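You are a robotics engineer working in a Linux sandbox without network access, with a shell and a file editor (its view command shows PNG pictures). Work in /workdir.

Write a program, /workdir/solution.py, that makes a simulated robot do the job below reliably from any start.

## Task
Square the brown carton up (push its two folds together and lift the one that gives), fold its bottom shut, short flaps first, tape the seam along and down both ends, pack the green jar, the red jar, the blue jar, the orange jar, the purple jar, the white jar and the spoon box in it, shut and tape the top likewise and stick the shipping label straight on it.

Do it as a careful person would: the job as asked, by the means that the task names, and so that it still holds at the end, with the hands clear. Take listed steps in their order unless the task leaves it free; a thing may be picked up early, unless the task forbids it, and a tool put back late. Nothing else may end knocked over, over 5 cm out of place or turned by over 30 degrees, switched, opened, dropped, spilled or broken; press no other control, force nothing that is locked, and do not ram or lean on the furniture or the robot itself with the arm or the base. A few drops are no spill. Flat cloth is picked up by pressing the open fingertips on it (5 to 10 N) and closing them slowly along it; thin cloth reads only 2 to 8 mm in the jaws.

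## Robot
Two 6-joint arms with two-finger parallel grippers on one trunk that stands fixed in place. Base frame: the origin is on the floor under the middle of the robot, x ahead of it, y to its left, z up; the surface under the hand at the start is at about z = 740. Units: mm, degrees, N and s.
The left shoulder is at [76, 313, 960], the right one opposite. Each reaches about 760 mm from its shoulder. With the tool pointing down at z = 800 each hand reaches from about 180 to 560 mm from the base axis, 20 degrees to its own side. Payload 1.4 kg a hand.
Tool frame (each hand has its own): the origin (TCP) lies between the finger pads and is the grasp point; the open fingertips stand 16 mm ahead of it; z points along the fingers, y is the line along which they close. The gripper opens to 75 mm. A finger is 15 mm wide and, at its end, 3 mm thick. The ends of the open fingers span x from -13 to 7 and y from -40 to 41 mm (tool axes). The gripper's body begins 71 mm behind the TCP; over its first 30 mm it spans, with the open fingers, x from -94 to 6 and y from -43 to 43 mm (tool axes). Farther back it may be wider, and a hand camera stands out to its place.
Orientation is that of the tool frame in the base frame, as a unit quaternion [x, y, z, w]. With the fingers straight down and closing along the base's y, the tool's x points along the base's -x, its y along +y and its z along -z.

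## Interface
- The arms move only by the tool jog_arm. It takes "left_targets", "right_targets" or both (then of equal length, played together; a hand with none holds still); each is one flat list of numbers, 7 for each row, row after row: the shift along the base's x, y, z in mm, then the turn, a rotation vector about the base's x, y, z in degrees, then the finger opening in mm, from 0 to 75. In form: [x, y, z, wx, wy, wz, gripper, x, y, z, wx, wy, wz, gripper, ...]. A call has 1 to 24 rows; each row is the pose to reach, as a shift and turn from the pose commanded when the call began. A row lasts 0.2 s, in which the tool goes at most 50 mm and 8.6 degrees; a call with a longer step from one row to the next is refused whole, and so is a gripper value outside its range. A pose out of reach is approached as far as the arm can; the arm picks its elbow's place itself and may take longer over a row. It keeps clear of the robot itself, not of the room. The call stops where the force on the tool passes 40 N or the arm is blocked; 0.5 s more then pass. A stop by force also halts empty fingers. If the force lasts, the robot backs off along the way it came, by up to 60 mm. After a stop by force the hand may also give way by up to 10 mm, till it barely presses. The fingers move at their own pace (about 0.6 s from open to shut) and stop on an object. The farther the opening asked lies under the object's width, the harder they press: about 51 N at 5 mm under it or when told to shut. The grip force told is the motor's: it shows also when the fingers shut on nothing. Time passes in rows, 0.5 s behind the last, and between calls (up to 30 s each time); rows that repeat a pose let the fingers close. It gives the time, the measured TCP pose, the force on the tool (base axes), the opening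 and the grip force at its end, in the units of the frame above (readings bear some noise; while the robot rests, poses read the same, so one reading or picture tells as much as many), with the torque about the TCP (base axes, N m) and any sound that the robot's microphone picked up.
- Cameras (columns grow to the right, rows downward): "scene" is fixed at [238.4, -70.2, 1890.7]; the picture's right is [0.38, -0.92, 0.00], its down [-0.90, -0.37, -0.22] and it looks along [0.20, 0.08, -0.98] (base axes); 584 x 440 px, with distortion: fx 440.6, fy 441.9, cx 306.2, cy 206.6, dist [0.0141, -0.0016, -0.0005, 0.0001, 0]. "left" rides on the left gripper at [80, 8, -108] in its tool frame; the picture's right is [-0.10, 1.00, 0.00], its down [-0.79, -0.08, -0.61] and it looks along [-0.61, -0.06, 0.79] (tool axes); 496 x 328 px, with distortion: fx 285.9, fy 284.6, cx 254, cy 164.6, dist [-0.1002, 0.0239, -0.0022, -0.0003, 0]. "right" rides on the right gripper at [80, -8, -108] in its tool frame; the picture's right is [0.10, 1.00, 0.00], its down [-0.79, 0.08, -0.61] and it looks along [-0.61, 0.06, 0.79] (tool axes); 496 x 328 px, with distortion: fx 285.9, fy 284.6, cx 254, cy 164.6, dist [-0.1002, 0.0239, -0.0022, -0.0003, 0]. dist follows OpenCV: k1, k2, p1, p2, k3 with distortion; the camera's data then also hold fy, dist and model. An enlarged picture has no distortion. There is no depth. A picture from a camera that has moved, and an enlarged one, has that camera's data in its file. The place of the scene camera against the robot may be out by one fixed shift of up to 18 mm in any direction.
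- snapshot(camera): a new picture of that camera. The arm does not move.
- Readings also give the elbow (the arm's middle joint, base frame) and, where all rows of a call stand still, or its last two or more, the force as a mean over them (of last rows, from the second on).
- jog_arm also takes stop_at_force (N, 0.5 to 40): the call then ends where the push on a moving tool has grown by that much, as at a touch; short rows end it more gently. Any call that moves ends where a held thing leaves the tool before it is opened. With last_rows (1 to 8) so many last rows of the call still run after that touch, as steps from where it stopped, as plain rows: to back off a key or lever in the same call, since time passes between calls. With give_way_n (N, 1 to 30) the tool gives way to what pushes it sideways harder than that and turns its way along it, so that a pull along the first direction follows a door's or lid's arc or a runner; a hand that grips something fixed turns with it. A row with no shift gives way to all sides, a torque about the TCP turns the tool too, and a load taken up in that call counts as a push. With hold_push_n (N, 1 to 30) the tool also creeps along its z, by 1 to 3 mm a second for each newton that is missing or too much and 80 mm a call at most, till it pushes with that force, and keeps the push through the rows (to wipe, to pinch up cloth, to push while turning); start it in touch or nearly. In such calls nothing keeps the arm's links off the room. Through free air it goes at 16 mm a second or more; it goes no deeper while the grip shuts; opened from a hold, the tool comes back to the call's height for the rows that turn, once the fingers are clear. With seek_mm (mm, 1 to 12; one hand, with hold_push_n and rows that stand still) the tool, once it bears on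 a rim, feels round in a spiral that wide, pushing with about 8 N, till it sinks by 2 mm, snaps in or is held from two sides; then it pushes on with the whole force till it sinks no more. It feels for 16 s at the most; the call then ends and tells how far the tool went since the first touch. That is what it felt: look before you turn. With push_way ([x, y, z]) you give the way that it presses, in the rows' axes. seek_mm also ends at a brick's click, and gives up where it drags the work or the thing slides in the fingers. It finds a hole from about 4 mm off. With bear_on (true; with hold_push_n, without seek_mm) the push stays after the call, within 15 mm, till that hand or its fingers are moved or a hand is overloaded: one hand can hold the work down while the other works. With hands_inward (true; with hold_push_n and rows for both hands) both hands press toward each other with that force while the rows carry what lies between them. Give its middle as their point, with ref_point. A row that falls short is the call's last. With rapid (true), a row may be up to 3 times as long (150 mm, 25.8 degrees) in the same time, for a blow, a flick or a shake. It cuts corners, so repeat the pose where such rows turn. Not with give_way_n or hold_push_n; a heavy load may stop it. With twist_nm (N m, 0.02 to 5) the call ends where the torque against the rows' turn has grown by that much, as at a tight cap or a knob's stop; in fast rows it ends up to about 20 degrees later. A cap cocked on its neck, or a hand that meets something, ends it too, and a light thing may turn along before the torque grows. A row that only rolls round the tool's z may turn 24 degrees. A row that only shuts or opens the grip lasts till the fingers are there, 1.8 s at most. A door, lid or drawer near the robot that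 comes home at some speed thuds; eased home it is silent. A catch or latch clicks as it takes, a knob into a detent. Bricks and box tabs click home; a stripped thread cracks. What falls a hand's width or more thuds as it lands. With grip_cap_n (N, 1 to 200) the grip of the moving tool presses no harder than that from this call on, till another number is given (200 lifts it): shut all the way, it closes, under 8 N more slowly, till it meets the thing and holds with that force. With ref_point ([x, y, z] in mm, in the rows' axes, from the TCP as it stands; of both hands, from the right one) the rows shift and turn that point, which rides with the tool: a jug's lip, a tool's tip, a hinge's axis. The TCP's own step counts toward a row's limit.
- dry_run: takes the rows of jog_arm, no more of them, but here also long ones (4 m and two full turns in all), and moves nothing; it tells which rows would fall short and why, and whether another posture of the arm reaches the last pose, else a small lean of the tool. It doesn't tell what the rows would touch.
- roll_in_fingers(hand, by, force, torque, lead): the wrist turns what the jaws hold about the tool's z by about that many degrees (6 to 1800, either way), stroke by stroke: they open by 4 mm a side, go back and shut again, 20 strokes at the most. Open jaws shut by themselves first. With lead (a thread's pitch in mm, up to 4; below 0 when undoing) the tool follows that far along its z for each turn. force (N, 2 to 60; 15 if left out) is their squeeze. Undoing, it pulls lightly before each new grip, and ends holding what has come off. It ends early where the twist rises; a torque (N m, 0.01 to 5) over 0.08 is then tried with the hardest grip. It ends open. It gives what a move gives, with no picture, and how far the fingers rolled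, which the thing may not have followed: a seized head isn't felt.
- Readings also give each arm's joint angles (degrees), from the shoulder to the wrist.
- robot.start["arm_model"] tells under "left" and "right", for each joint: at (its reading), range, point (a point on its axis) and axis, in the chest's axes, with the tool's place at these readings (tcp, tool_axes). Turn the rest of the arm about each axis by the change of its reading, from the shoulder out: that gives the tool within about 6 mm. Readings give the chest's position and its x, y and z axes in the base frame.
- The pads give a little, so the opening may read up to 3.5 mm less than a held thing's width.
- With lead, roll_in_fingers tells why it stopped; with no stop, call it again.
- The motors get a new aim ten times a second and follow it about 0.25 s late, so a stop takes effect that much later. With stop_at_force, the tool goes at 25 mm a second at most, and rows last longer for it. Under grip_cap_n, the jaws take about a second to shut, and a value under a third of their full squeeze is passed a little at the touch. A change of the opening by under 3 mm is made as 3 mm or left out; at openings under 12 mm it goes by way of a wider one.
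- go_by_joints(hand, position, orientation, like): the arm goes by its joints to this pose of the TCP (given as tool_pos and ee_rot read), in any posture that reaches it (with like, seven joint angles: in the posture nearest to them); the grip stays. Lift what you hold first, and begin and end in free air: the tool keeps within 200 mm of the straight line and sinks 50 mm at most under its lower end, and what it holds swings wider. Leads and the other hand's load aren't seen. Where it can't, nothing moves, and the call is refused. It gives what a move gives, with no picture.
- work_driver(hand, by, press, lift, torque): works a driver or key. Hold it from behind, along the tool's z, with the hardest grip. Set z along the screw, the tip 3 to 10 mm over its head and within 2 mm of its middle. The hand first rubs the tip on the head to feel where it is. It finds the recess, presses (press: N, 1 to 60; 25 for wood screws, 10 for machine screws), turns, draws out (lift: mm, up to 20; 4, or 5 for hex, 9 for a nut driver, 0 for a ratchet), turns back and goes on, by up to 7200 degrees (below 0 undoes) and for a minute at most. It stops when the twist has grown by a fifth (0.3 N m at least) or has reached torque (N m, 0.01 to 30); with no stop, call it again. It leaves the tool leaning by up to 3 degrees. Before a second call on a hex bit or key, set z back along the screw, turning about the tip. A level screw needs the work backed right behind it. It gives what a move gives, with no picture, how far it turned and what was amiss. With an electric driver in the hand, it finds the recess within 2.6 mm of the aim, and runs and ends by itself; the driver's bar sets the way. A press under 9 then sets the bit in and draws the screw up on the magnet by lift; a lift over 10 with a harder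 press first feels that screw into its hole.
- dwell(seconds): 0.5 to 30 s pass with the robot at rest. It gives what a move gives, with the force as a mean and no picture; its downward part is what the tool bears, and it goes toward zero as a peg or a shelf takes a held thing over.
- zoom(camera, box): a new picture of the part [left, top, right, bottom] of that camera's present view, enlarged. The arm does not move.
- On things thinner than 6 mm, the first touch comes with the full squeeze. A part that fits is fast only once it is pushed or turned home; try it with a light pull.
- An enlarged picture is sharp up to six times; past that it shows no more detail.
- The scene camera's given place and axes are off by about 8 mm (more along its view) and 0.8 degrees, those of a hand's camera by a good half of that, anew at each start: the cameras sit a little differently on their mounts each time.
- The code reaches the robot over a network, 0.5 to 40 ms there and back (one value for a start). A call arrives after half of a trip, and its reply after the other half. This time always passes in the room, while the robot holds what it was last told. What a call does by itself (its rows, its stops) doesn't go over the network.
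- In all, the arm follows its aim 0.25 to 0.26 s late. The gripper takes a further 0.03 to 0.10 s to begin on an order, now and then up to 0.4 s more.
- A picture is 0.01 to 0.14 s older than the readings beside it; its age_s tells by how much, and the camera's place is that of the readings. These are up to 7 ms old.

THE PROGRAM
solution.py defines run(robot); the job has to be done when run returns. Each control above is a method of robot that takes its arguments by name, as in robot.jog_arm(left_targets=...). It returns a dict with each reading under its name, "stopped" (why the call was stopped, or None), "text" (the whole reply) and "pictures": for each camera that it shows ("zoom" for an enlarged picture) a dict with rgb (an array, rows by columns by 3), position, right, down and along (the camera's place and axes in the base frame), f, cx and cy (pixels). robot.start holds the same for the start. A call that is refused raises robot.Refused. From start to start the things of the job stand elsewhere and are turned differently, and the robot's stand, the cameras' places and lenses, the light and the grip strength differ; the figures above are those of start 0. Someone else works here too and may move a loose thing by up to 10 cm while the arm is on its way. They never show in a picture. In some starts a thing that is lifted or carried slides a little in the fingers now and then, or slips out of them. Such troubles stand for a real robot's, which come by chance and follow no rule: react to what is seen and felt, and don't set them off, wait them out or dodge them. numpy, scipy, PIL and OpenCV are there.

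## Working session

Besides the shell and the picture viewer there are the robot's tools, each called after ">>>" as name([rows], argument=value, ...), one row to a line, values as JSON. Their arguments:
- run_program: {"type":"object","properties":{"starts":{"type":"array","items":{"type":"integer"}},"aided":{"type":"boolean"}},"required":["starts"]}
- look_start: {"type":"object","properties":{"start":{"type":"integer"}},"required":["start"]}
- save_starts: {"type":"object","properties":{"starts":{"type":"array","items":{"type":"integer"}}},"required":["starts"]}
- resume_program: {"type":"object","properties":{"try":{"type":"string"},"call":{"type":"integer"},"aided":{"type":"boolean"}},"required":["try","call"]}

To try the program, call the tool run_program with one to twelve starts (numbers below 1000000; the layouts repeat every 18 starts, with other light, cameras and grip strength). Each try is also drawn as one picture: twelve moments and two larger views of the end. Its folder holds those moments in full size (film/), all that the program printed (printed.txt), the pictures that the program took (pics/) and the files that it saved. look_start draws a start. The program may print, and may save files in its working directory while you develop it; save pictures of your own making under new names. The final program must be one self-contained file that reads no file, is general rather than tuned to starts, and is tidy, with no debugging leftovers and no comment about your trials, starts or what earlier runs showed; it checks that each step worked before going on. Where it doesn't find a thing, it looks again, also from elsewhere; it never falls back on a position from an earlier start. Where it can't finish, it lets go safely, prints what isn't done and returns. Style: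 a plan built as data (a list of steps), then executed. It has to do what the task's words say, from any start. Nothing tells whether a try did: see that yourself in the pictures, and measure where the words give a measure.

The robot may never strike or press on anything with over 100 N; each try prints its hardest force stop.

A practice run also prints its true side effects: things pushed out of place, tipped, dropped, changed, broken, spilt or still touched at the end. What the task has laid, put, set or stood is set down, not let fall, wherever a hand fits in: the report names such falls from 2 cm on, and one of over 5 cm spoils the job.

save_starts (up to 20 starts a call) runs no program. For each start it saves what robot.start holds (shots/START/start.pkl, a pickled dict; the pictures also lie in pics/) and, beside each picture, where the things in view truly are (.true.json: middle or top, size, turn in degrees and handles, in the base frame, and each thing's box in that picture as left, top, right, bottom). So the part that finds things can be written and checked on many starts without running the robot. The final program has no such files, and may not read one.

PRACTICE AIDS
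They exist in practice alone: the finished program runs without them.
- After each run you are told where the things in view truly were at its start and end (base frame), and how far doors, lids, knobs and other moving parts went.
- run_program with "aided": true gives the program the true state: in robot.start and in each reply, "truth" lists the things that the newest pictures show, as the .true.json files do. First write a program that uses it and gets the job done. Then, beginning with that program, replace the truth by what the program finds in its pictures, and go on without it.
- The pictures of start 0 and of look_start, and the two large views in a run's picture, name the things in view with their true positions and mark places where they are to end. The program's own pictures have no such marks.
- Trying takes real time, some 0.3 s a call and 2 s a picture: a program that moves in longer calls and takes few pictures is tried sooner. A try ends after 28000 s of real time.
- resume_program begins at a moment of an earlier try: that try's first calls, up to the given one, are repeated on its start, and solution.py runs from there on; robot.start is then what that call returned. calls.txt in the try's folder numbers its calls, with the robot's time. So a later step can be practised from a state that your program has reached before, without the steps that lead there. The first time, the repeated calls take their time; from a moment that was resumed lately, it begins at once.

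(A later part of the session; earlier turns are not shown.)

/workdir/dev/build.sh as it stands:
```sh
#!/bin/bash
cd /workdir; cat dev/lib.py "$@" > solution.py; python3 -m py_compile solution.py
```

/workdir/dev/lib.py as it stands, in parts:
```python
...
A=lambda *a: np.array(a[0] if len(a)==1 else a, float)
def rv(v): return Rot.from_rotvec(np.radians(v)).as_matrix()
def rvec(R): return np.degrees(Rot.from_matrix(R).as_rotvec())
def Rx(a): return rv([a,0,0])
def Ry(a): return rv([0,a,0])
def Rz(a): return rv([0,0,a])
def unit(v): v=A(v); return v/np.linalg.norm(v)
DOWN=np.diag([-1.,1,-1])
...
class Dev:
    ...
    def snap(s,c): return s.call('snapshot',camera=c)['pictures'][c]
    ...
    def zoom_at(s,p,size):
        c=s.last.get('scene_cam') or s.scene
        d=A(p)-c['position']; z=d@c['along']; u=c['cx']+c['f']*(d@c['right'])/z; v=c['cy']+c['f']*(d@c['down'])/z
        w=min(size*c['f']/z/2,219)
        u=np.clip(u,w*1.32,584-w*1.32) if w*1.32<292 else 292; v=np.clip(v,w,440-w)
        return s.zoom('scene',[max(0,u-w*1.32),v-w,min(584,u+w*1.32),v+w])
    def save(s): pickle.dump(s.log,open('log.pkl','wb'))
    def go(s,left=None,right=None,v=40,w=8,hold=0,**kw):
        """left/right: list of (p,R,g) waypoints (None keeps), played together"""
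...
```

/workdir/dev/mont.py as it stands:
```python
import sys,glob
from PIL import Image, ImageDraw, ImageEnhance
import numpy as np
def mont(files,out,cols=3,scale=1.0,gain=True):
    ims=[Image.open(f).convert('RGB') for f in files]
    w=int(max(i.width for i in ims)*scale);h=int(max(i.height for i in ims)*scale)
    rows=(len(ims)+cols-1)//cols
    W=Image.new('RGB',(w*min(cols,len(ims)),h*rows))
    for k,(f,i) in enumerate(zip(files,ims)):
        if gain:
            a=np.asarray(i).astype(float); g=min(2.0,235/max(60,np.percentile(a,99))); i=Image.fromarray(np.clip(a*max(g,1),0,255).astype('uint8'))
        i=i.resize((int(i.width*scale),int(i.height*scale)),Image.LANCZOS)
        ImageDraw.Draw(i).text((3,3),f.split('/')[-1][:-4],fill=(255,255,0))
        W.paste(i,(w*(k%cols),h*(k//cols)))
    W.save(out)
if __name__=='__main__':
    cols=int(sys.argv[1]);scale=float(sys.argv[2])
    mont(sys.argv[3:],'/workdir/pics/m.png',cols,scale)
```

View /workdir/pics/m.png

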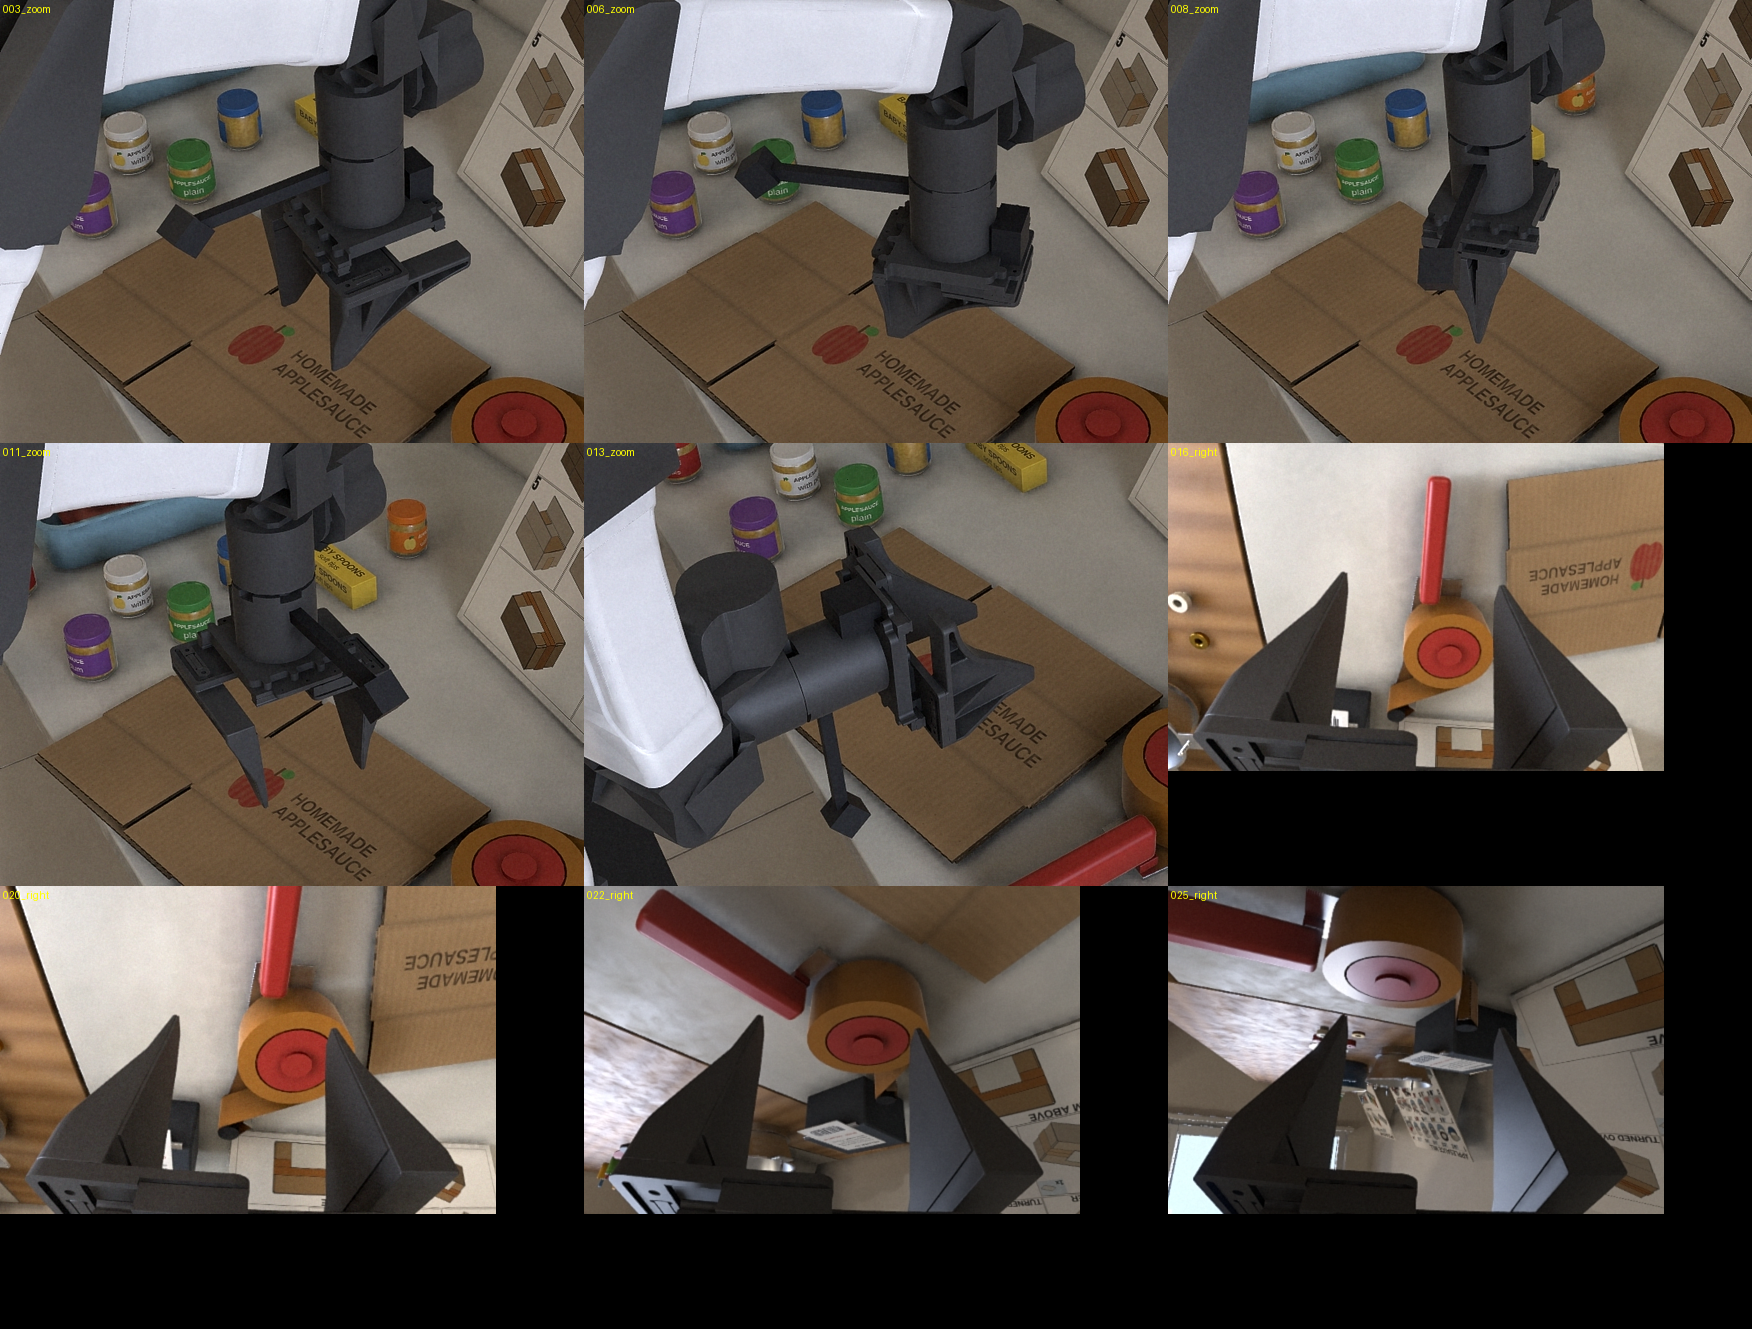

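```bash
cd /workdir; cat >> dev/lib.py <<'EOF'

LO=A(-148,-88,2,-88,2,-118); HI=A(173,118,175,88,178,118)
SGN={'left':-1,'right':1}
def q6(j): return A(j)[[0,1,3,4,5,6]]
def q7(q): return [q[0],q[1],0,*q[2:]]
def fk_all(h,q):
    """joint points, axes, tcp, R"""
    s=SGN[h]; P=[];X=[]
    p=A(60,-300*s,960); R=Rz(s*q[0]); P.append(p); X.append(A(0,0,s))
    p=p+R@A(20,0,0); P.append(p); X.append(R[:,1]); R=R@Ry(q[1])
    p=p+R@A(0,0,264); P.append(p); X.append(R[:,1]); R=R@Ry(q[2])
    p=p+R@A(-60,0,245); P.append(p); X.append(R[:,1]); R=R@Ry(q[3])
    p=p+R@A(0,0,74); P.append(p); X.append(s*R[:,0]); R=R@Rx(s*(q[4]-90))
    P.append(p); X.append(s*R[:,2]); R=R@Rz(s*q[5])
    return A(P),A(X),p+R@A(44,0,166.3),R
def fk(h,q): return fk_all(h,q)[2:]
def ik(h,p,R,flip=False):
    s=SGN[h]; W=A(p)-R@A(44,0,166.3)-A(60,-300*s,960)
    a=np.degrees(np.arctan2(W[1],W[0])); M=Rz(-a)@R
    z=M[:,2]; b=np.degrees(np.arcsin(np.clip(-z[1],-1,1))); S=np.degrees(np.arctan2(z[0],z[2]))
    if S<-60: S+=360
    N=Rx(-b)@Ry(-S)@M; c=np.degrees(np.arctan2(N[1,0],N[0,0]))
    r=np.hypot(W[0],W[1])-20-74*np.sin(np.radians(S)); zz=W[2]-74*np.cos(np.radians(S))
    L1,L2=264,np.hypot(60,245); D=np.hypot(r,zz)
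    ce=(D*D-L1*L1-L2*L2)/(2*L1*L2)
    if abs(ce)>1: return np.full(6,999.)
    e=np.arccos(ce); t2=np.degrees(np.arctan2(r,zz)-np.arctan2(L2*np.sin(e),L1+L2*np.cos(e))); t3=np.degrees(e)+13.76
    return A(s*a,t2,t3,S-t2-t3,90+s*b,s*c)
def margin(h,p,R):
    q=ik(h,p,R); return min((q-LO).min(),(HI-q).min())
EOF
cat > dev/t1.py <<'EOF'
import sys; sys.path.insert(0,'/workdir/dev')
from lib import *
L=pickle.load(open('runs/004_start4/log.pkl','rb'))
for e in L[::3]:
    for h in('left','right'):
        q=q6(e[h+'_joint angles']); p,R=fk(h,q); Rm=Rot.from_quat(e[h+'_ee_rot']).as_matrix()
        print(h,q,p-e[h+'_tool_pos'],rvec(R@Rm.T),ik(h,A(e[h+'_tool_pos']),Rm)-q)
EOF
python3 dev/t1.py
```

```text
left [11.5  7.  96.9 76.  90.2 11.4] [ 0.1  0.2 -0.2] [-0.1 -0.   0.1] [ 0.1  0.  -0.1  0.1  0.  -0. ]
right [46.3 21.6 83.3 74.8 89.7 46.2] [0.1 0.2 0.4] [ 0.1 -0.1 -0. ] [-0.   0.1 -0.   0.1 -0.  -0. ]
left [-19.5   6.4  93.1  80.3  90.3 -19.4] [-0.1  0.2 -0.1] [0.  0.  0.1] [ 0.  -0.   0.  -0.  -0.  -0.1]
right [14.6 28.3 80.3 71.1 90.2 14.8] [ 0.2 -0.   0. ] [-0.  0.  0.] [ 0.  -0.   0.1 -0.  -0.   0. ]
left [-19.5   6.4  93.1  80.3  90.3 -19.4] [-0.2  0.1 -0.2] [0.  0.  0.1] [ 0.   0.  -0.1  0.  -0.  -0.1]
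right [ 19.5  27.6  81.6  70.8  90.  -25.3] [-0.2  0.2  0.1] [ 0. -0.  0.] [-0.  0. -0. -0.  0. -0.]
left [-19.5   6.4  93.1  80.3  90.3 -19.4] [-0.2  0.1 -0.2] [0.  0.  0.1] [ 0.   0.  -0.1  0.  -0.  -0.1]
right [ 22.9  22.6  89.   68.9  89.8 -66.8] [-0.1  0.1 -0.2] [-0.   0.1  0. ] [-0. -0.  0. -0.  0.  0.]
left [-19.5   6.4  93.   80.3  90.2 -19.4] [0.2 0.  0.2] [-0.1 -0.1  0.1] [ 0.1  0.   0.   0.   0.1 -0. ]
right [-2.  36.1 67.  87.6 90.3 -1.6] [-0.2 -0.1  0.3] [ 0.  0. -0.] [ 0.   0.   0.  -0.1  0.   0. ]
left [-19.5   6.4  93.   80.3  90.2 -19.4] [0.2 0.  0.2] [-0.1 -0.1  0.1] [ 0.1  0.   0.   0.   0.1 -0. ]
right [-2.  37.9 65.6 87.2 90.3 -1.6] [ 0.2 -0.1  0.3] [ 0.  -0.1 -0.1] [ 0.   0.   0.1 -0.   0.  -0.1]
left [-19.5   6.4  93.   80.3  90.2 -19.5] [0.2 0.1 0.2] [-0.1 -0.1  0. ] [0.1 0.  0.  0.  0.1 0.1]
right [ 13.7  29.1  92.   50.4 106.6  62.1] [-0.1 -0.2 -0.1] [ 0.  -0.1 -0. ] [ 0.   0.1 -0.1  0.1  0.   0. ]
left [-19.5   6.4  93.   80.3  90.2 -19.5] [0.2 0.1 0.2] [-0.1 -0.1  0. ] [0.1 0.  0.  0.  0.1 0.1]
right [ 21.9  55.2  50.7  75.4 128.7  92.1] [0.2 0.2 0.4] [ 0.  -0.1  0. ] [-0.   0.1 -0.1  0.1 -0.  -0. ]
```

```bash
cd /workdir; cat >> dev/lib.py <<'EOF'
def cam_in_tool(h):
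    s=SGN[h]; R=np.c_[unit([0.10*s,0.995,0]),unit([-0.787,0.079*s,-0.612]),unit([-0.609,0.061*s,0.791])]
    u,_,vt=np.linalg.svd(R); return A(80,-8*s,-108),u@vt
def qpath(h,q0,q1):
    """joint-space path as waypoints within the row limits"""
    for n in range(1,200):
        W=[fk(h,q0+(q1-q0)*i/n) for i in range(n+1)]
        if all(np.linalg.norm(b[0]-a[0])<39 and np.linalg.norm(rvec(b[1]@a[1].T))<7.9 for a,b in zip(W,W[1:])): return W[1:]
def goq(d,h,p,R,g=None,**kw):
    q1=ik(h,p,R); assert margin(h,p,R)>0,('unreachable',h,p,q1)
    W=qpath(h,ik(h,*d.cmd[h][:2]),q1)
    return d.go(**{h:[(a,b,g) for a,b in W]},**kw)
EOF
cat > dev/e2.py <<'EOF'
def run(robot):
    d=Dev(robot); d.scene=robot.start['pictures']['scene']
    rng=np.random.default_rng(1)
    try:
        T=d.truth['brown carton back wall']; ax=A(T['axis']); C=A(T['pivot'])+185*A(ax[1],-ax[0],0); C[2]=750
        park={'left':([250,450,1000],DOWN),'right':([250,-450,1000],DOWN)}
        for h in park: goq(d,h,*park[h])
        d.zoom_at(C,420); d.zoom_at(C+[0,100,0],260); d.zoom_at(C-[0,100,0],260)
        for h in('right','left'):
            k=0; tc,Rc=cam_in_tool(h)
            while k<26:
                q=rng.uniform(A(-20,-10,30,-10,45,-110),A(80,80,150,86,135,110)); p,R=fk(h,q)
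                if p[2]<870 or p[0]>C[0]+120 or p[0]<200: continue
                v=(R@Rc).T@(C-p-R@tc)
                if not(250<v[2]<480 and abs(v[0]/v[2])<.25 and -.35<v[1]/v[2]<-.05): continue
                W=qpath(h,ik(h,*d.cmd[h][:2]),q)
                if min(w[0][2] for w in W)<860 or max(w[0][0] for w in W)>C[0]+150: continue
                goq(d,h,p,R,75); d.snap(h); k+=1
            goq(d,h,*park[h])
    finally: d.save()
EOF
dev/build.sh dev/e2.py
```

```text
(no output)
```

>>> run_program(starts=[5,6], aided=true)

```text
start 5: the program ran to its end; ended at 178 s after 115 calls; force stops 0; side effects: none; picture: runs/005_start5/film.png
truly, at the start (base frame, mm): brown carton middle [473.0, -45.0, 742.0], turned -90.0 degrees; green jar middle [632.0, 145.0, 768.0], turned -92.0 degrees; brown carton inside top [433.0, -45.0, 818.0], turned -90.0 degrees; red jar middle [600.0, 252.0, 768.0], turned -89.0 degrees; blue jar middle [509.0, 160.0, 768.0], turned -16.0 degrees; orange jar middle [635.0, 65.0, 768.0], turned -56.0 degrees; purple jar middle [677.0, -62.0, 768.0], turned 60.0 degrees; white jar middle [715.0, 159.0, 768.0], turned 30.0 degrees; spoon box middle [494.0, 254.0, 756.0], turned -18.0 degrees; shipping label middle [583.0, -515.0, 815.0], turned -90.0 degrees; brown carton back bottom flap middle [389.0, -195.0, 751.0], turned to 0.0 degrees (shut 90.0, open 0.0); brown carton back wall middle [473.0, -195.0, 751.0], turned to 178.0 degrees (shut 90.0, open 0.0); brown carton front bottom flap middle [389.0, -45.0, 742.0], turned to 0.0 degrees (shut 90.0, open 0.0); brown carton left bottom flap middle [393.0, -10.0, 748.0], turned to 0.0 degrees (shut 90.0, open 0.0); brown carton left wall middle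 [473.0, -10.0, 748.0], turned to 2.0 degrees (shut 90.0, open 0.0); brown carton back top flap middle [557.0, -195.0, 751.0], turned to 0.0 degrees (shut 90.0, open 0.0)
truly, at the end (base frame, mm): brown carton middle [473.0, -45.0, 742.0], turned -90.0 degrees; green jar middle [632.0, 145.0, 768.0], turned -92.0 degrees; brown carton inside top [433.0, -45.0, 818.0], turned -90.0 degrees; red jar middle [600.0, 252.0, 768.0], turned -89.0 degrees; blue jar middle [509.0, 160.0, 768.0], turned -16.0 degrees; orange jar middle [635.0, 65.0, 768.0], turned -56.0 degrees; purple jar middle [677.0, -62.0, 768.0], turned 60.0 degrees; white jar middle [715.0, 159.0, 768.0], turned 30.0 degrees; spoon box middle [494.0, 254.0, 756.0], turned -18.0 degrees; shipping label middle [583.0, -515.0, 815.0], turned -90.0 degrees; red baby shorts middle [534.0, 420.0, 768.0], its own corners (two of the hem, then the upper outer ends) [[516.0, 365.0, 745.0], [480.0, 436.0, 745.0], [538.0, 459.0, 745.0], [570.0, 464.0, 746.0]], the middle of its top edge [525.0, 497.0, 773.0], 33% lying open; brown carton right bottom flap middle [393.0, -230.0, 744.0], turned to -0.0 degrees (shut 90.0, open 0.0); red tape gun middle [506.0, -381.0, 769.0], turned 2.0 degrees; laundry basket middle [538.0, 425.0, 772.0], turned -90.0 degrees; brown carton back bottom flap middle [389.0, -195.0, 751.0], turned to 0.0 degrees (shut 90.0, open 0.0); brown carton back wall middle [473.0, -195.0, 751.0], turned to 178.0 degrees (shut 90.0, open 0.0)
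truly, parts that move: brown carton back bottom flap turns from 90 (shut) to 0 (open) degrees: 0 at the start, 0 to 0 on the way, 0 at the end; brown carton back wall turns from 90 (shut) to 0 (open) degrees: 178 at the start, 178 to 178 on the way, 178 at the end; brown carton front bottom flap turns from 90 (shut) to 0 (open) degrees: 0 at the start, 0 to 0 on the way, 0 at the end; brown carton left bottom flap turns from 90 (shut) to 0 (open) degrees: 0 at the start, 0 to 0 on the way, 0 at the end; brown carton left wall turns from 90 (shut) to 0 (open) degrees: 2 at the start, 2 to 2 on the way, 2 at the end; brown carton back top flap turns from 90 (shut) to 0 (open) degrees: 0 at the start, 0 to 0 on the way, 0 at the end; brown carton right bottom flap turns from 90 (shut) to 0 (open) degrees: -0 at the start, -0 to -0 on the way, -0 at the end; brown carton front top flap turns from 90 (shut) to 0 (open) degrees: 0 at the start, 0 to 0 on the way, 0 at the end

start 6: the program ran to its end; ended at 161 s after 114 calls; force stops 0; side effects: none; picture: runs/005_start6/film.png
truly, at the start (base frame, mm): brown carton middle [373.0, 5.0, 742.0], turned -90.0 degrees; green jar middle [244.0, 161.0, 768.0], turned 162.0 degrees; brown carton inside top [333.0, 5.0, 818.0], turned -90.0 degrees; red jar middle [242.0, 236.0, 768.0], turned 97.0 degrees; blue jar middle [449.0, 180.0, 768.0], turned 134.0 degrees; orange jar middle [317.0, 239.0, 768.0], turned -89.0 degrees; purple jar middle [575.0, 93.0, 768.0], turned -171.0 degrees; white jar middle [446.0, 279.0, 768.0], turned -28.0 degrees; spoon box middle [600.0, 204.0, 756.0], turned 100.0 degrees; shipping label middle [483.0, -465.0, 815.0], turned -90.0 degrees; brown carton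 front bottom flap middle [289.0, 5.0, 742.0], turned to 0.0 degrees (shut 90.0, open 0.0); brown carton left bottom flap middle [293.0, 40.0, 748.0], turned to 0.0 degrees (shut 90.0, open 0.0); brown carton back bottom flap middle [289.0, -145.0, 751.0], turned to 0.0 degrees (shut 90.0, open 0.0); brown carton left wall middle [373.0, 40.0, 748.0], turned to 2.0 degrees (shut 90.0, open 0.0); brown carton back wall middle [373.0, -145.0, 751.0], turned to 178.0 degrees (shut 90.0, open 0.0); brown carton right bottom flap middle [293.0, -180.0, 744.0], turned to -0.0 degrees (shut 90.0, open 0.0)
truly, at the end (base frame, mm): brown carton middle [373.0, 5.0, 742.0], turned -90.0 degrees; green jar middle [244.0, 161.0, 768.0], turned 162.0 degrees; brown carton inside top [333.0, 5.0, 818.0], turned -90.0 degrees; red jar middle [242.0, 236.0, 768.0], turned 97.0 degrees; blue jar middle [449.0, 180.0, 768.0], turned 134.0 degrees; orange jar middle [317.0, 239.0, 768.0], turned -89.0 degrees; purple jar middle [575.0, 93.0, 768.0], turned -171.0 degrees; white jar middle [446.0, 279.0, 768.0], turned -28.0 degrees; spoon box middle [600.0, 204.0, 756.0], turned 100.0 degrees; shipping label middle [483.0, -465.0, 815.0], turned -90.0 degrees; red baby shorts middle [434.0, 470.0, 768.0], its own corners (two of the hem, then the upper outer ends) [[416.0, 415.0, 745.0], [380.0, 486.0, 745.0], [438.0, 509.0, 745.0], [470.0, 514.0, 746.0]], the middle of its top edge [425.0, 547.0, 773.0], 33% lying open; laundry basket middle [438.0, 475.0, 772.0], turned -90.0 degrees; red tape gun middle [406.0, -331.0, 769.0], turned 2.0 degrees; label feeder middle [509.0, -465.0, 777.0], turned -90.0 degrees; bearing bush middle [408.0, -660.0, 749.0], turned -90.0 degrees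; brown carton right bottom flap middle [293.0, -180.0, 744.0], turned to -0.0 degrees (shut 90.0, open 0.0)
truly, parts that move: brown carton front bottom flap turns from 90 (shut) to 0 (open) degrees: 0 at the start, 0 to 0 on the way, 0 at the end; brown carton left bottom flap turns from 90 (shut) to 0 (open) degrees: 0 at the start, 0 to 0 on the way, 0 at the end; brown carton back bottom flap turns from 90 (shut) to 0 (open) degrees: 0 at the start, 0 to 0 on the way, 0 at the end; brown carton left wall turns from 90 (shut) to 0 (open) degrees: 2 at the start, 2 to 2 on the way, 2 at the end; brown carton back wall turns from 90 (shut) to 0 (open) degrees: 178 at the start, 178 to 178 on the way, 178 at the end; brown carton right bottom flap turns from 90 (shut) to 0 (open) degrees: -0 at the start, -0 to -0 on the way, -0 at the end; brown carton right wall turns from 90 (shut) to 0 (open) degrees: 2 at the start, 2 to 2 on the way, 2 at the end; brown carton left top flap turns from 90 (shut) to 0 (open) degrees: 0 at the start, 0 to 0 on the way, 0 at the end
```

```bash
cd /workdir; R=$(ls -d runs/*start5 | tail -1);  python3 dev/mont.py 3 1 $R/pics/*_zoom.png $(ls $R/pics/*_right.png | sed -n '2,7p')
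```

```text
(no output)
```

View /workdir/pics/m.png

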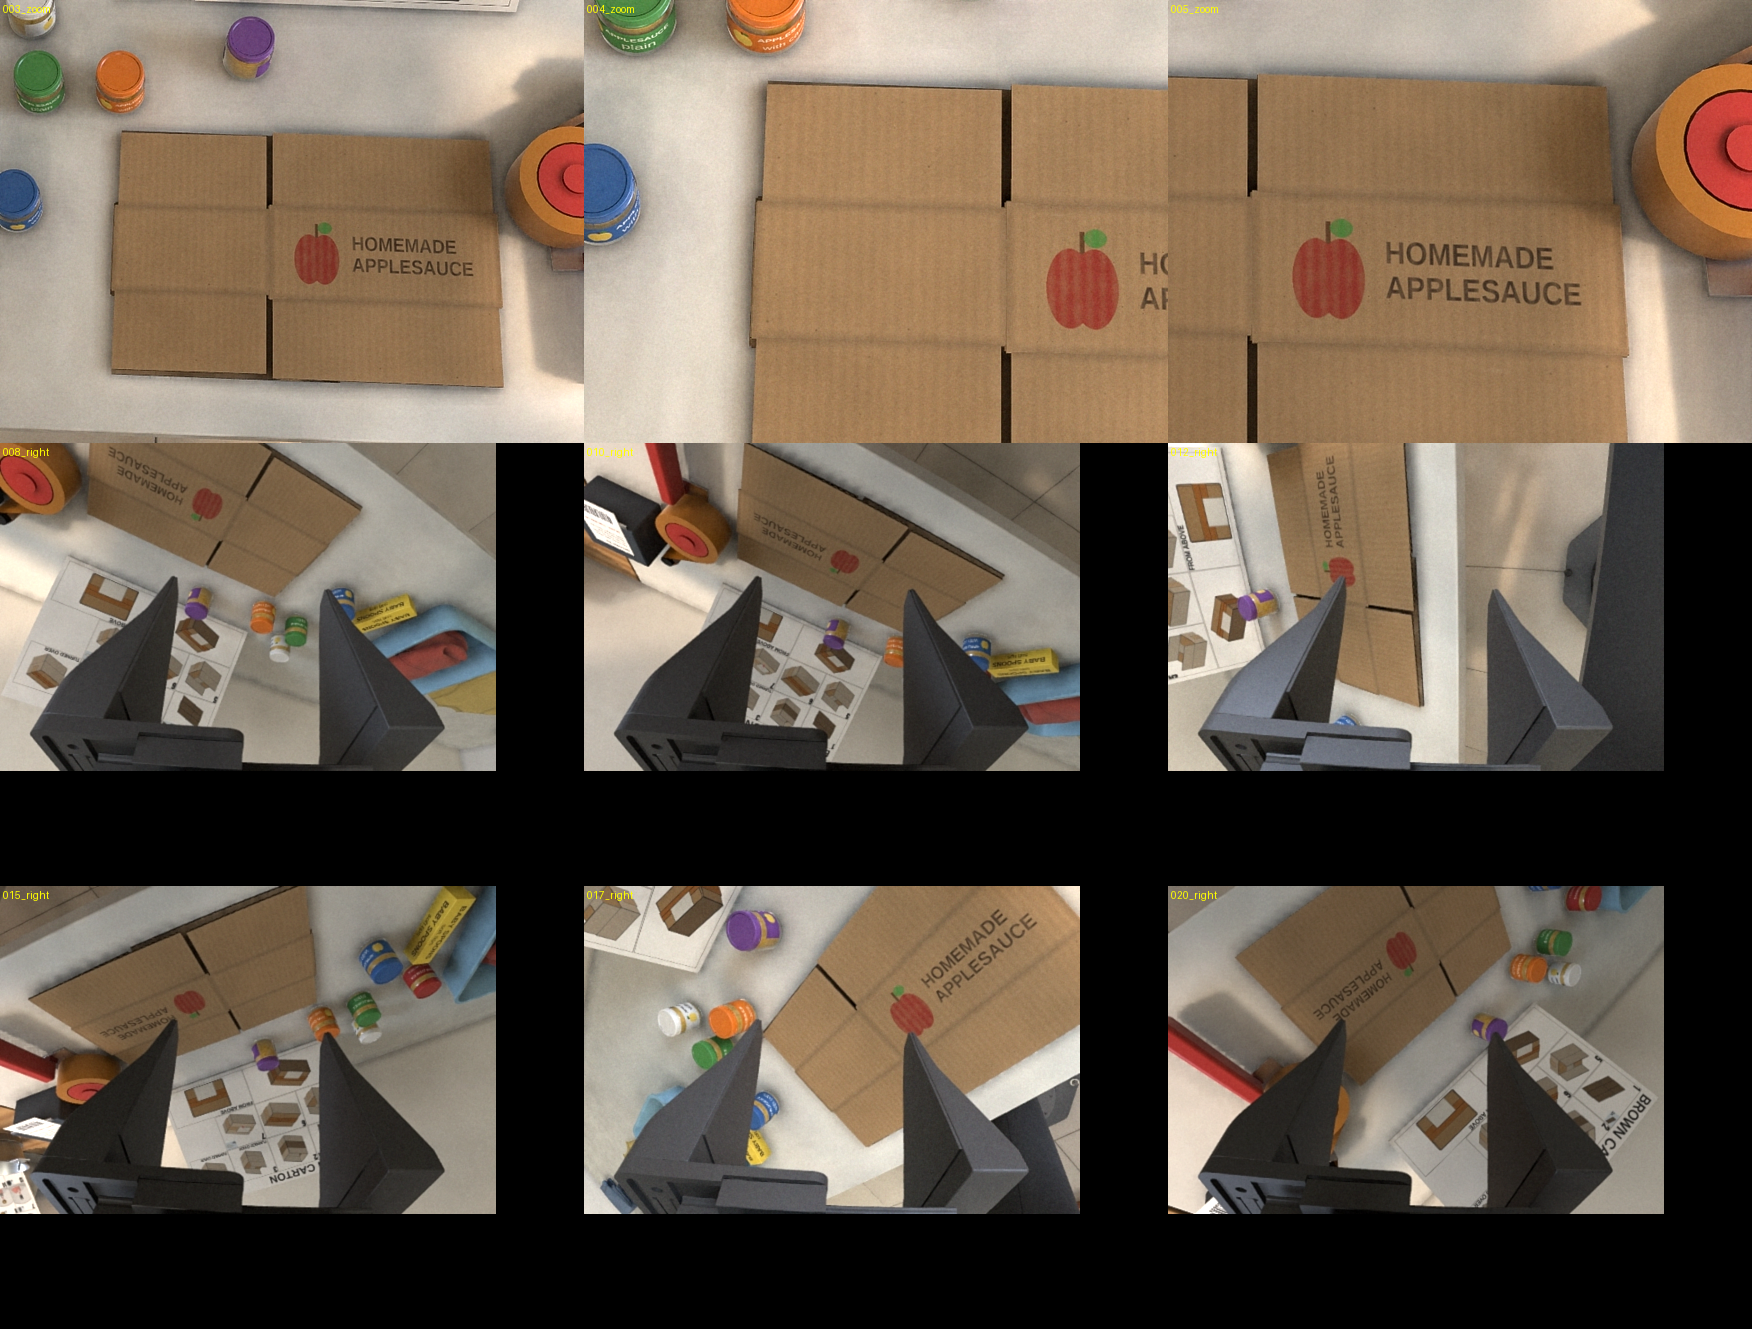

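```bash
cd /workdir; cat > dev/vis.py <<'EOF'
import sys; sys.path.insert(0,'/workdir/dev')
from lib import *
from PIL import Image
import glob
from scipy.optimize import least_squares
class Cam:
    def __init__(s,p):
        s.rgb=p.get('rgb'); s.t=A(p['position']); u,_,vt=np.linalg.svd(np.c_[p['right'],p['down'],p['along']]); s.R=u@vt
        s.f=p['f']; s.fy=p.get('fy',p['f']); s.c=A(p['cx'],p['cy']); s.k=A(p.get('dist',[0]*5))
    def moved(s,x):
        import copy; c=copy.copy(s); c.t=s.t+x[:3]; c.R=rv(x[3:6])@s.R; return c
    def proj(s,P):
        v=(np.asarray(P,float)-s.t)@s.R; x=v[...,0]/v[...,2]; y=v[...,1]/v[...,2]; r=np.minimum(x*x+y*y,2.0); k1,k2,p1,p2,k3=s.k
        g=1+r*(k1+r*(k2+r*k3))
        return np.stack([s.c[0]+s.f*(x*g+2*p1*x*y+p2*(r+2*x*x)),s.c[1]+s.fy*(y*g+p1*(r+2*y*y)+2*p2*x*y)],-1)
    def ray(s,uv):
        uv=np.asarray(uv,float); K=A([[s.f,0,s.c[0]],[0,s.fy,s.c[1]],[0,0,1]])
        n=cv2.undistortPoints(uv.reshape(-1,1,2),K,s.k).reshape(uv.shape)
        return np.concatenate([n,np.ones(n.shape[:-1]+(1,))],-1)@s.R.T
    def onz(s,uv,z):
        r=s.ray(uv); return s.t+r*((z-s.t[2])/r[...,2])[...,None]
    def sample(s,P,img=None):
        uv=s.proj(P).astype('float32'); return cv2.remap(s.rgb if img is None else img,uv[...,0],uv[...,1],cv2.INTER_LINEAR)
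def load(f):
    p=json.load(open(f[:-4]+'.json')); p['rgb']=np.asarray(Image.open(f).convert('RGB')); return Cam(p)
def grid(o,ex,ey,nx,ny):
    return A(o)+np.arange(nx)[None,:,None]*A(ex)+np.arange(ny)[:,None,None]*A(ey)
def show(a,name='m'): Image.fromarray(np.clip(a,0,255).astype('uint8')).save(f'/workdir/pics/{name}.png')
EOF
cat > dev/t2.py <<'EOF'
from vis import *
R='runs/005_start5/pics/'
c1,c2=load(R+'004_zoom.png'),load(R+'005_zoom.png')
G=grid([473+140,-120+210,752.5],[0,-1/3,0],[-1/3,0,0],1260,840)
a=c1.sample(G); b=c2.sample(G); a[:,630:]=b[:,630:]
a=a.copy()
for y in range(0,1260,30): a[:12 if y%150 else 25,y]=(255,0,0)
for x in range(0,840,30): a[x,:12 if x%150 else 25]=(255,0,0)
show(a)
EOF
python3 dev/t2.py
```

```text
(no output)
```

View /workdir/pics/m.png

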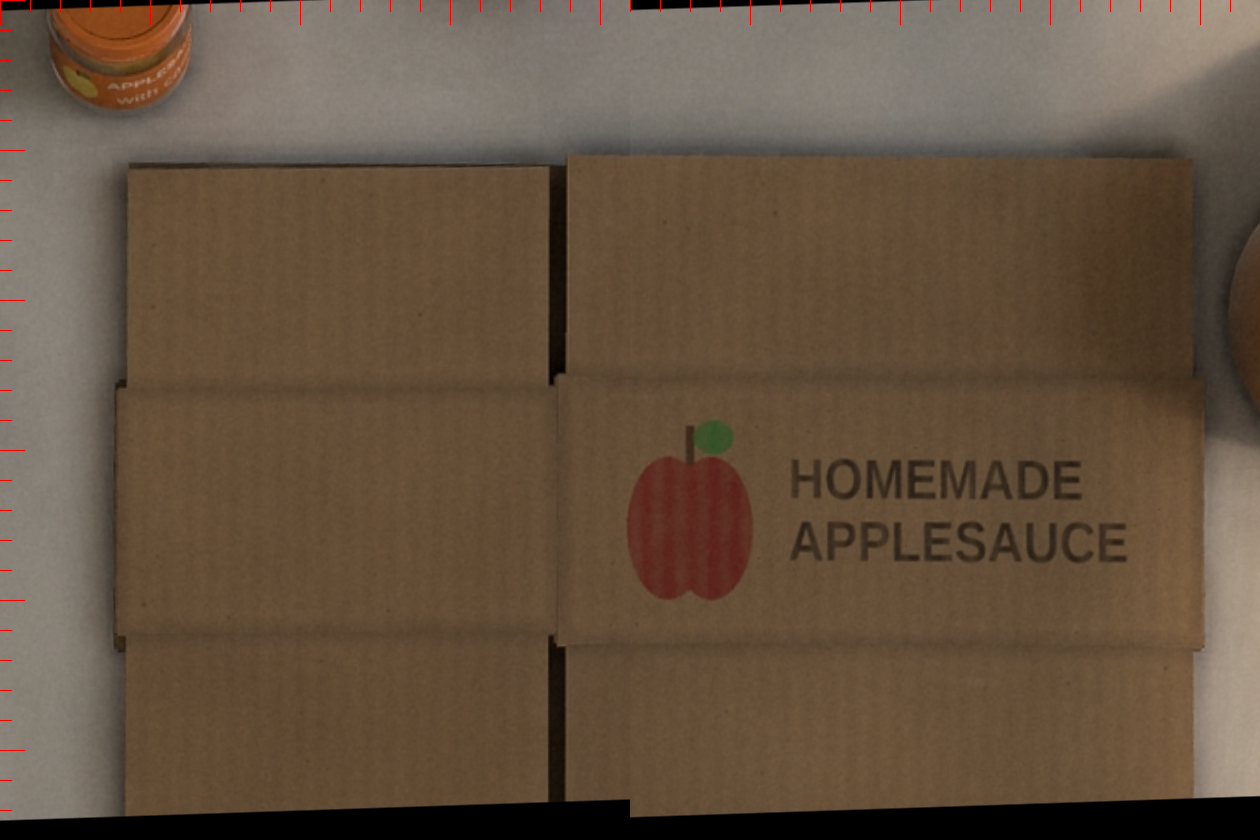

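```bash
cd /workdir; cat > dev/t3.py <<'EOF'
from vis import *
def board(c,uv):
    b=c.onz(uv[:2],742); r=c.ray(uv[2:])
    ex=unit(b[1]-b[0]); out=[]
    for i in range(2):
        t=((b[i]-c.t)@ex)
        # point on ray with same distance: solve with common lean
    def res(x):
        up=A(np.cos(np.radians(x[0]))*-ex[1],np.cos(np.radians(x[0]))*ex[0],np.sin(np.radians(x[0])))*x[1]
        return (c.proj(b+up)-uv[2:]).ravel()
    x=least_squares(res,[60,300]).x
    print(b,np.linalg.norm(b[1]-b[0]),x,res(x))
c=load('shots/5/pics/000_scene.png'); board(c,A([[298,138],[456,143],[299,25],[483,32]]))
c=load('shots/6/pics/000_scene.png'); board(c,A([[395,163],[508,289],[472,42],[640,160]]))
c=load('shots/14/pics/000_scene.png'); board(c,A([[390,149],[464,275],[463,58],[583,176]]))
c=load('shots/3/pics/000_scene.png'); board(c,A([[175,231],[273,118],[91,118],[207,14]]))
EOF
python3 dev/t3.py 2>&1 | tail -12; python3 dev/mont.py 2 1.5 shots/5/pics/000_scene.png shots/6/pics/000_scene.png
```

```text
[[ 704.4   64.2  742. ]
 [ 703.5 -353.6  742. ]] 417.76047813102167 [ 53.5 284.7] [ 0.3  1.   0.1 -0.9]
[[ 647.5  132.   742. ]
 [ 649.7 -290.1  742. ]] 422.15714694649125 [ 56.2 301.7] [ 5.   7.9 -5.  -8.1]
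[[ 796.6  206.7  742. ]
 [ 860.3 -225.8  742. ]] 437.11024986278704 [ 59.5 301.8] [ 1.1 -0.9 -0.8  0.6]
[[ 598.   263.9  742. ]
 [ 564.8 -158.1  742. ]] 423.3033663824899 [ 58.2 304.4] [-3.2  1.7  3.1 -0.9]
```

```bash
cd /workdir; cat > dev/ba.py <<'EOF'
from vis import *
from scipy.sparse import lil_matrix
def fmask(cams):
    a=np.stack([c.rgb.astype(float).mean(2) for c in cams]); a=a/a.mean((1,2),keepdims=True)
    m=(np.percentile(a,75,axis=0)<0.62).astype('uint8')
    m=cv2.morphologyEx(m,cv2.MORPH_OPEN,np.ones((3,3)));  return (1-cv2.dilate(m,np.ones((11,11))))*255
def run(R,C,B0,B1):
    L=pickle.load(open(R+'/log.pkl','rb'))
    E=[e for e in L if e['kind']=='snapshot']; F=sorted(glob.glob(R+'/pics/*_right.png')+glob.glob(R+'/pics/*_left.png'))[2:]
    cams=[load(f) for f in F]; H=[list(e['cams'])[0] for e in E]
    for c,e,h in zip(cams,E,H): assert np.allclose(c.t,e['cams'][h]['position'])
    M={h:fmask([c for c,k in zip(cams,H) if k==h]) for h in set(H)}
    ex=unit(A(B1)-B0); up=A(-ex[1]*np.cos(1.0),ex[0]*np.cos(1.0),np.sin(1.0)); s=0.8
    planes=[grid(A(C)+[180,240,0],[0,-s,0],[-s,0,0],600,450),grid(A(B0)-ex*60+up*360,ex*s,-up*s,675,520)]
    sift=cv2.SIFT_create(contrastThreshold=0.01,enable_precise_upscale=True); feats=[]
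    for c,h in zip(cams,H):
        fs=[]
        for G in planes:
            g=cv2.cvtColor(c.rgb,cv2.COLOR_RGB2GRAY); im=c.sample(G,g); m=c.sample(G,M[h]); m[((G-c.t)@c.R[:,2])<20]=0
            m=cv2.erode((m>250).astype('uint8'),np.ones((9,9)))
            k,dsc=sift.detectAndCompute(im,m)
            if dsc is None: fs.append(None); continue
            xy=A([p.pt for p in k]); P=G[0,0]+xy[:,:1]*(G[0,1]-G[0,0])+xy[:,1:]*(G[1,0]-G[0,0])
            fs.append((xy,dsc,P,c.proj(P)))
        feats.append(fs)
    par={}
    def find(a):
        while par.setdefault(a,a)!=a: a=par[a]
        return a
    bf=cv2.BFMatcher()
    for pl in range(2):
        for i in range(len(cams)):
            for j in range(i):
                a,b=feats[i][pl],feats[j][pl]
                if a is None or b is None or len(a[0])<8 or len(b[0])<8: continue
                m=[x[0] for x in bf.knnMatch(a[1],b[1],k=2) if x[0].distance<.8*x[1].distance and np.linalg.norm(a[0][x[0].queryIdx]-b[0][x[0].trainIdx])<110]
                if len(m)<10: continue
                Hm,inl=cv2.findHomography(a[0][[x.queryIdx for x in m]],b[0][[x.trainIdx for x in m]],cv2.RANSAC,1.3)
                if Hm is None or inl.sum()<10: continue
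                for x,o in zip(m,inl.ravel()):
                    if o: par[find((pl,i,x.queryIdx))]=find((pl,j,x.trainIdx))
    tr={}
    for a in list(par): tr.setdefault(find(a),[]).append(a)
    tr=[t for t in tr.values() if len(t)>=4 and len({a[1] for a in t})==len(t)]
    ci=np.array([a[1] for t in tr for a in t]); pi=np.array([k for k,t in enumerate(tr) for a in t]); uv=A([feats[a[1]][a[0]][3][a[2]] for t in tr for a in t])
    P0=A([np.mean([feats[a[1]][a[0]][2][a[2]] for a in t],0) for t in tr]); pl=np.array([t[0][0] for t in tr])
    print(len(tr),len(ci),np.bincount(pl),[(int((pl[pi][ci==i]==0).sum()),int((pl[pi][ci==i]==1).sum())) for i in range(len(cams))])
    pickle.dump(dict(E=E,H=H,F=F,ci=ci,pi=pi,uv=uv,P0=P0,pl=pl),open(R+'/tracks.pkl','wb'))
if __name__=='__main__':
    run('runs/005_start5',[473,-120,751],A(704,64,742),A(704,-354,742))
    run('runs/005_start6',[373,-70,751],A(647,132,742),A(650,-290,742))
EOF
time python3 dev/ba.py
```

```text
883 8611 [401 482] [(149, 67), (121, 97), (119, 75), (96, 181), (191, 17), (154, 113), (62, 242), (35, 160), (168, 70), (186, 64), (103, 1), (100, 22), (176, 0), (138, 33), (122, 42), (98, 164), (168, 24), (191, 76), (85, 254), (166, 95), (163, 82), (194, 7), (149, 76), (115, 230), (133, 111), (172, 94), (54, 22), (88, 15), (28, 0), (150, 0), (27, 50), (49, 77), (144, 0), (52, 42), (65, 0), (79, 0), (39, 63), (42, 0), (32, 0), (34, 112), (45, 26), (57, 0), (152, 26), (68, 28), (61, 166), (59, 0), (49, 87), (38, 72), (45, 95), (27, 40), (37, 79), (65, 74)]
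822 8677 [567 255] [(192, 0), (114, 18), (240, 17), (128, 54), (124, 55), (231, 23), (170, 31), (201, 1), (207, 0), (223, 71), (233, 32), (188, 81), (165, 113), (236, 11), (210, 10), (148, 46), (232, 28), (238, 0), (55, 13), (164, 9), (109, 65), (230, 4), (120, 5), (117, 104), (227, 63), (227, 35), (114, 51), (118, 35), (179, 39), (75, 13), (108, 50), (61, 25), (101, 86), (19, 46), (63, 0), (100, 46), (23, 43), (107, 6), (145, 11), (141, 0), (108, 10), (49, 0), (137, 33), (108, 3), (133, 48), (4, 28), (121, 0), (26, 21), (83, 0), (64, 83), (69, 81), (3, 42)]
real	0m45.364s
user	0m53.565s
sys	0m4.414s
```

```bash
cd /workdir; cat > dev/ba2.py <<'EOF'
from vis import *
def solve(cams,ci,pi,uv,P,iters=12):
    n=len(cams); X=np.zeros((n,6)); P=P.copy(); nrm=np.zeros_like(uv)
    for i,c in enumerate(cams):
        r=c.ray(uv[ci==i])@c.R; nrm[ci==i]=r[:,:2]/r[:,2:]
    f=cams[0].f; t=A([c.t for c in cams]); R=A([c.R for c in cams]); t0=t.copy(); R0=R.copy()
    for it in range(iters):
        d=P[pi]-t[ci]; v=np.einsum('nij,ni->nj',R[ci],d); r=(v[:,:2]/v[:,2:]-nrm)*f
        e=np.linalg.norm(r,axis=1); sc=max(.4,20*.5**it); w=1/(1+(e/sc)**2)
        Jv=np.zeros((len(ci),2,3)); Jv[:,0,0]=Jv[:,1,1]=f/v[:,2]; Jv[:,:,2]=-f*v[:,:2]/v[:,2:]**2
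        Jp=np.einsum('nak,njk->naj',Jv,R[ci]); Jc=np.concatenate([-Jp,np.cross(Jp,d[:,None,:])*np.pi/180],2)
        U=np.zeros((n,6,6)); np.add.at(U,ci,np.einsum('n,nai,naj->nij',w,Jc,Jc)); V=np.zeros((len(P),3,3))+1e-6*np.eye(3); np.add.at(V,pi,np.einsum('n,nai,naj->nij',w,Jp,Jp))
        W=np.zeros((len(P),n,6,3)); W[pi,ci]=np.einsum('n,nai,naj->nij',w,Jc,Jp); W=W.reshape(len(P),n*6,3)
        gc=np.zeros((n,6)); np.add.at(gc,ci,np.einsum('n,nai,na->ni',w,Jc,r)); gp=np.zeros((len(P),3)); np.add.at(gp,pi,np.einsum('n,nai,na->ni',w,Jp,r))
        Vi=np.linalg.inv(V); WV=W@Vi; S=-np.einsum('pik,pjk->ij',WV,W,optimize=True); g=gc.ravel()-np.einsum('pik,pk->i',WV,gp)
        for i in range(n): S[6*i:6*i+6,6*i:6*i+6]+=U[i]
        pw=np.tile(A([1/10]*3+[1/3]*3)**2*.16,n); x=np.c_[t-t0,[rvec(a@b.T) for a,b in zip(R,R0)]].ravel()
        dx=-np.linalg.solve(S+np.diag(pw),g+pw*x); P-=np.einsum('pij,pj->pi',Vi,gp+np.einsum('pik,i->pk',W,dx))
        dx=dx.reshape(n,6); t+=dx[:,:3]; R=A([rv(a[3:])@b for a,b in zip(dx,R)])
    print('median err',round(float(np.median(e)),2))
    return t,R,P
if __name__=='__main__':
  for R in['runs/005_start5','runs/005_start6']:
    D=pickle.load(open(R+'/tracks.pkl','rb')); cams=[load(f) for f in D['F']]
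    t,Rs,P=solve(cams,D['ci'],D['pi'],D['uv'],D['P0'],16)
    D.update(t=t,R=Rs,P=P); pickle.dump(D,open(R+'/tracks.pkl','wb'))
    if '5_start5' in R:
      for i,(c,e,h) in enumerate(zip(cams,D['E'],D['H'])):
        if i%2==0: print(h[0],q6(e[h+'_joint angles']).round(),t[i]-c.t,rvec(Rs[i]@c.R.T),'tool',rvec(fk(h,q6(e[h+'_joint angles']))[1].T@Rs[i]@c.R.T@fk(h,q6(e[h+'_joint angles']))[1]))
EOF
time python3 dev/ba2.py
```

```text
median err 0.22
r [ 42.  13.  77.  81. 103.  19.] [-4.1  1.5  0.9] [2.  0.1 2.2] tool [-2.3 -1.  -1.6]
r [ 62.   6. 122.  61. 126. -12.] [-4.7 -2.5 -0.1] [1.9 1.9 0.6] tool [-2.1 -1.7 -0.3]
r [ 27.  19.  94.  43. 100. -98.] [-0.1  1.   5. ] [ 0.8 -1.1  2.4] tool [ 1.8 -0.9 -1.9]
r [ 14.  -8. 105.  53.  87. -55.] [ 2.8 -1.7  7.6] [ 0.3 -1.9  2.4] tool [ 0.9 -1.9 -2.3]
r [ -1.   6. 122.  36.  70. -17.] [-1.5 -6.1  4.2] [ 0.1 -3.   2.1] tool [-0.  -2.3 -2.9]
r [ 14.  59.  38.  84.  84. -15.] [-6.3 -5.5 -3.4] [ 1.5 -1.9  1.5] tool [-0.4 -2.2 -1.7]
r [ 58.   7. 105.  61. 129. -99.] [ 1.3 -1.6  3.1] [1.5 1.6 1.2] tool [ 1.3 -2.1 -0.5]
r [  1.  -5. 140.  28.  51.  -9.] [-1.4 -5.3  3.7] [ 0.2 -3.7  2.2] tool [-0.6 -1.7 -3.9]
r [  8.  31.  82.  64.  81. -78.] [-0.4 -4.   3.2] [ 0.8 -2.4  1.7] tool [ 2.  -1.  -2.1]
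r [ 30.   6.  79.  74. 106. -48.] [1.3 1.1 2. ] [ 1.2 -0.6  2.3] tool [ 0.2 -2.1 -1.5]
r [ -5.  21. 101.  60.  48. -11.] [-3.8 -4.5  0.2] [ 0.3 -4.1  1.4] tool [-0.2 -2.2 -3.7]
r [ 34.   2.  97.  72. 112.   5.] [-2.9 -0.5  1.6] [ 1.9 -0.1  1.9] tool [-1.9 -1.5 -1. ]
r [ 46.  -3. 125.  43. 120.  -5.] [-3.9 -1.4  2.7] [1.5 0.6 2.1] tool [-1.9 -1.6 -1.1]
l [ 46.  15. 108.  22.  85.   8.] [7.5 1.1 1.9] [-0.1  0.8 -0.1] tool [ 0.6  0.5 -0.3]
l [ 26.   5. 134.  -7.  71. -98.] [-6.5 -3.  -7.9] [-0.4  0.8  0.3] tool [ 0.3 -0.3 -0.9]
l [ 28.   1. 122.  25.  75.   9.] [7.2 1.5 1.1] [-0.4  1.1 -0.2] tool [ 0.7  0.8 -0.5]
l [ 56.  40.  85.  20. 109. -96.] [-0.  -1.2 -4.5] [0.6 0.8 0.3] tool [ 1.  -0.2 -0.2]
l [  30.   40.   65.   49.   77. -105.] [-2.  -3.7 -3.8] [0.2 1.3 0.1] tool [ 1.  -0.7 -0.5]
l [ 70.  13. 124.   6. 120.  89.] [8.6 8.6 0.6] [ 0.2 -0.  -0. ] tool [-0.1 -0.1  0.2]
l [ 24.  30.  83.  46.  67. -85.] [-1.1 -5.  -6.9] [-0.4  1.3 -0.1] tool [ 0.9 -0.8 -0.6]
l [ 46.  -4. 120.  28.  76.  33.] [9.5 3.9 1.2] [-0.1  0.7  0. ] tool [ 0.2  0.5 -0.4]
l [ 60.  59.  34.  78. 105. 104.] [7.5 6.3 1. ] [ 0.1  0.2 -0.1] tool [-0.2  0.   0.1]
l [ 36.  18. 115.   7.  76. 101.] [ 5.3  6.7 -4.7] [-0.2  0.6  0.3] tool [-0.2  0.2 -0.6]
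l [36. 11. 83. 64. 88. 23.] [9.7 2.1 0.4] [-0.5  1.  -0.2] tool [ 0.7  0.9 -0.2]
l [ 68.   2. 116.  18. 101.  88.] [ 9.1  7.  -2.3] [0.3 0.  0. ] tool [-0.2 -0.1  0.1]
l [ 46.  -2. 129.   8.  99. -53.] [ 1.8 -2.5 -2.1] [0.1 1.1 0.1] tool [ 1.   0.2 -0.5]
median err 0.21
real	0m2.312s
user	0m3.386s
sys	0m0.180s
```

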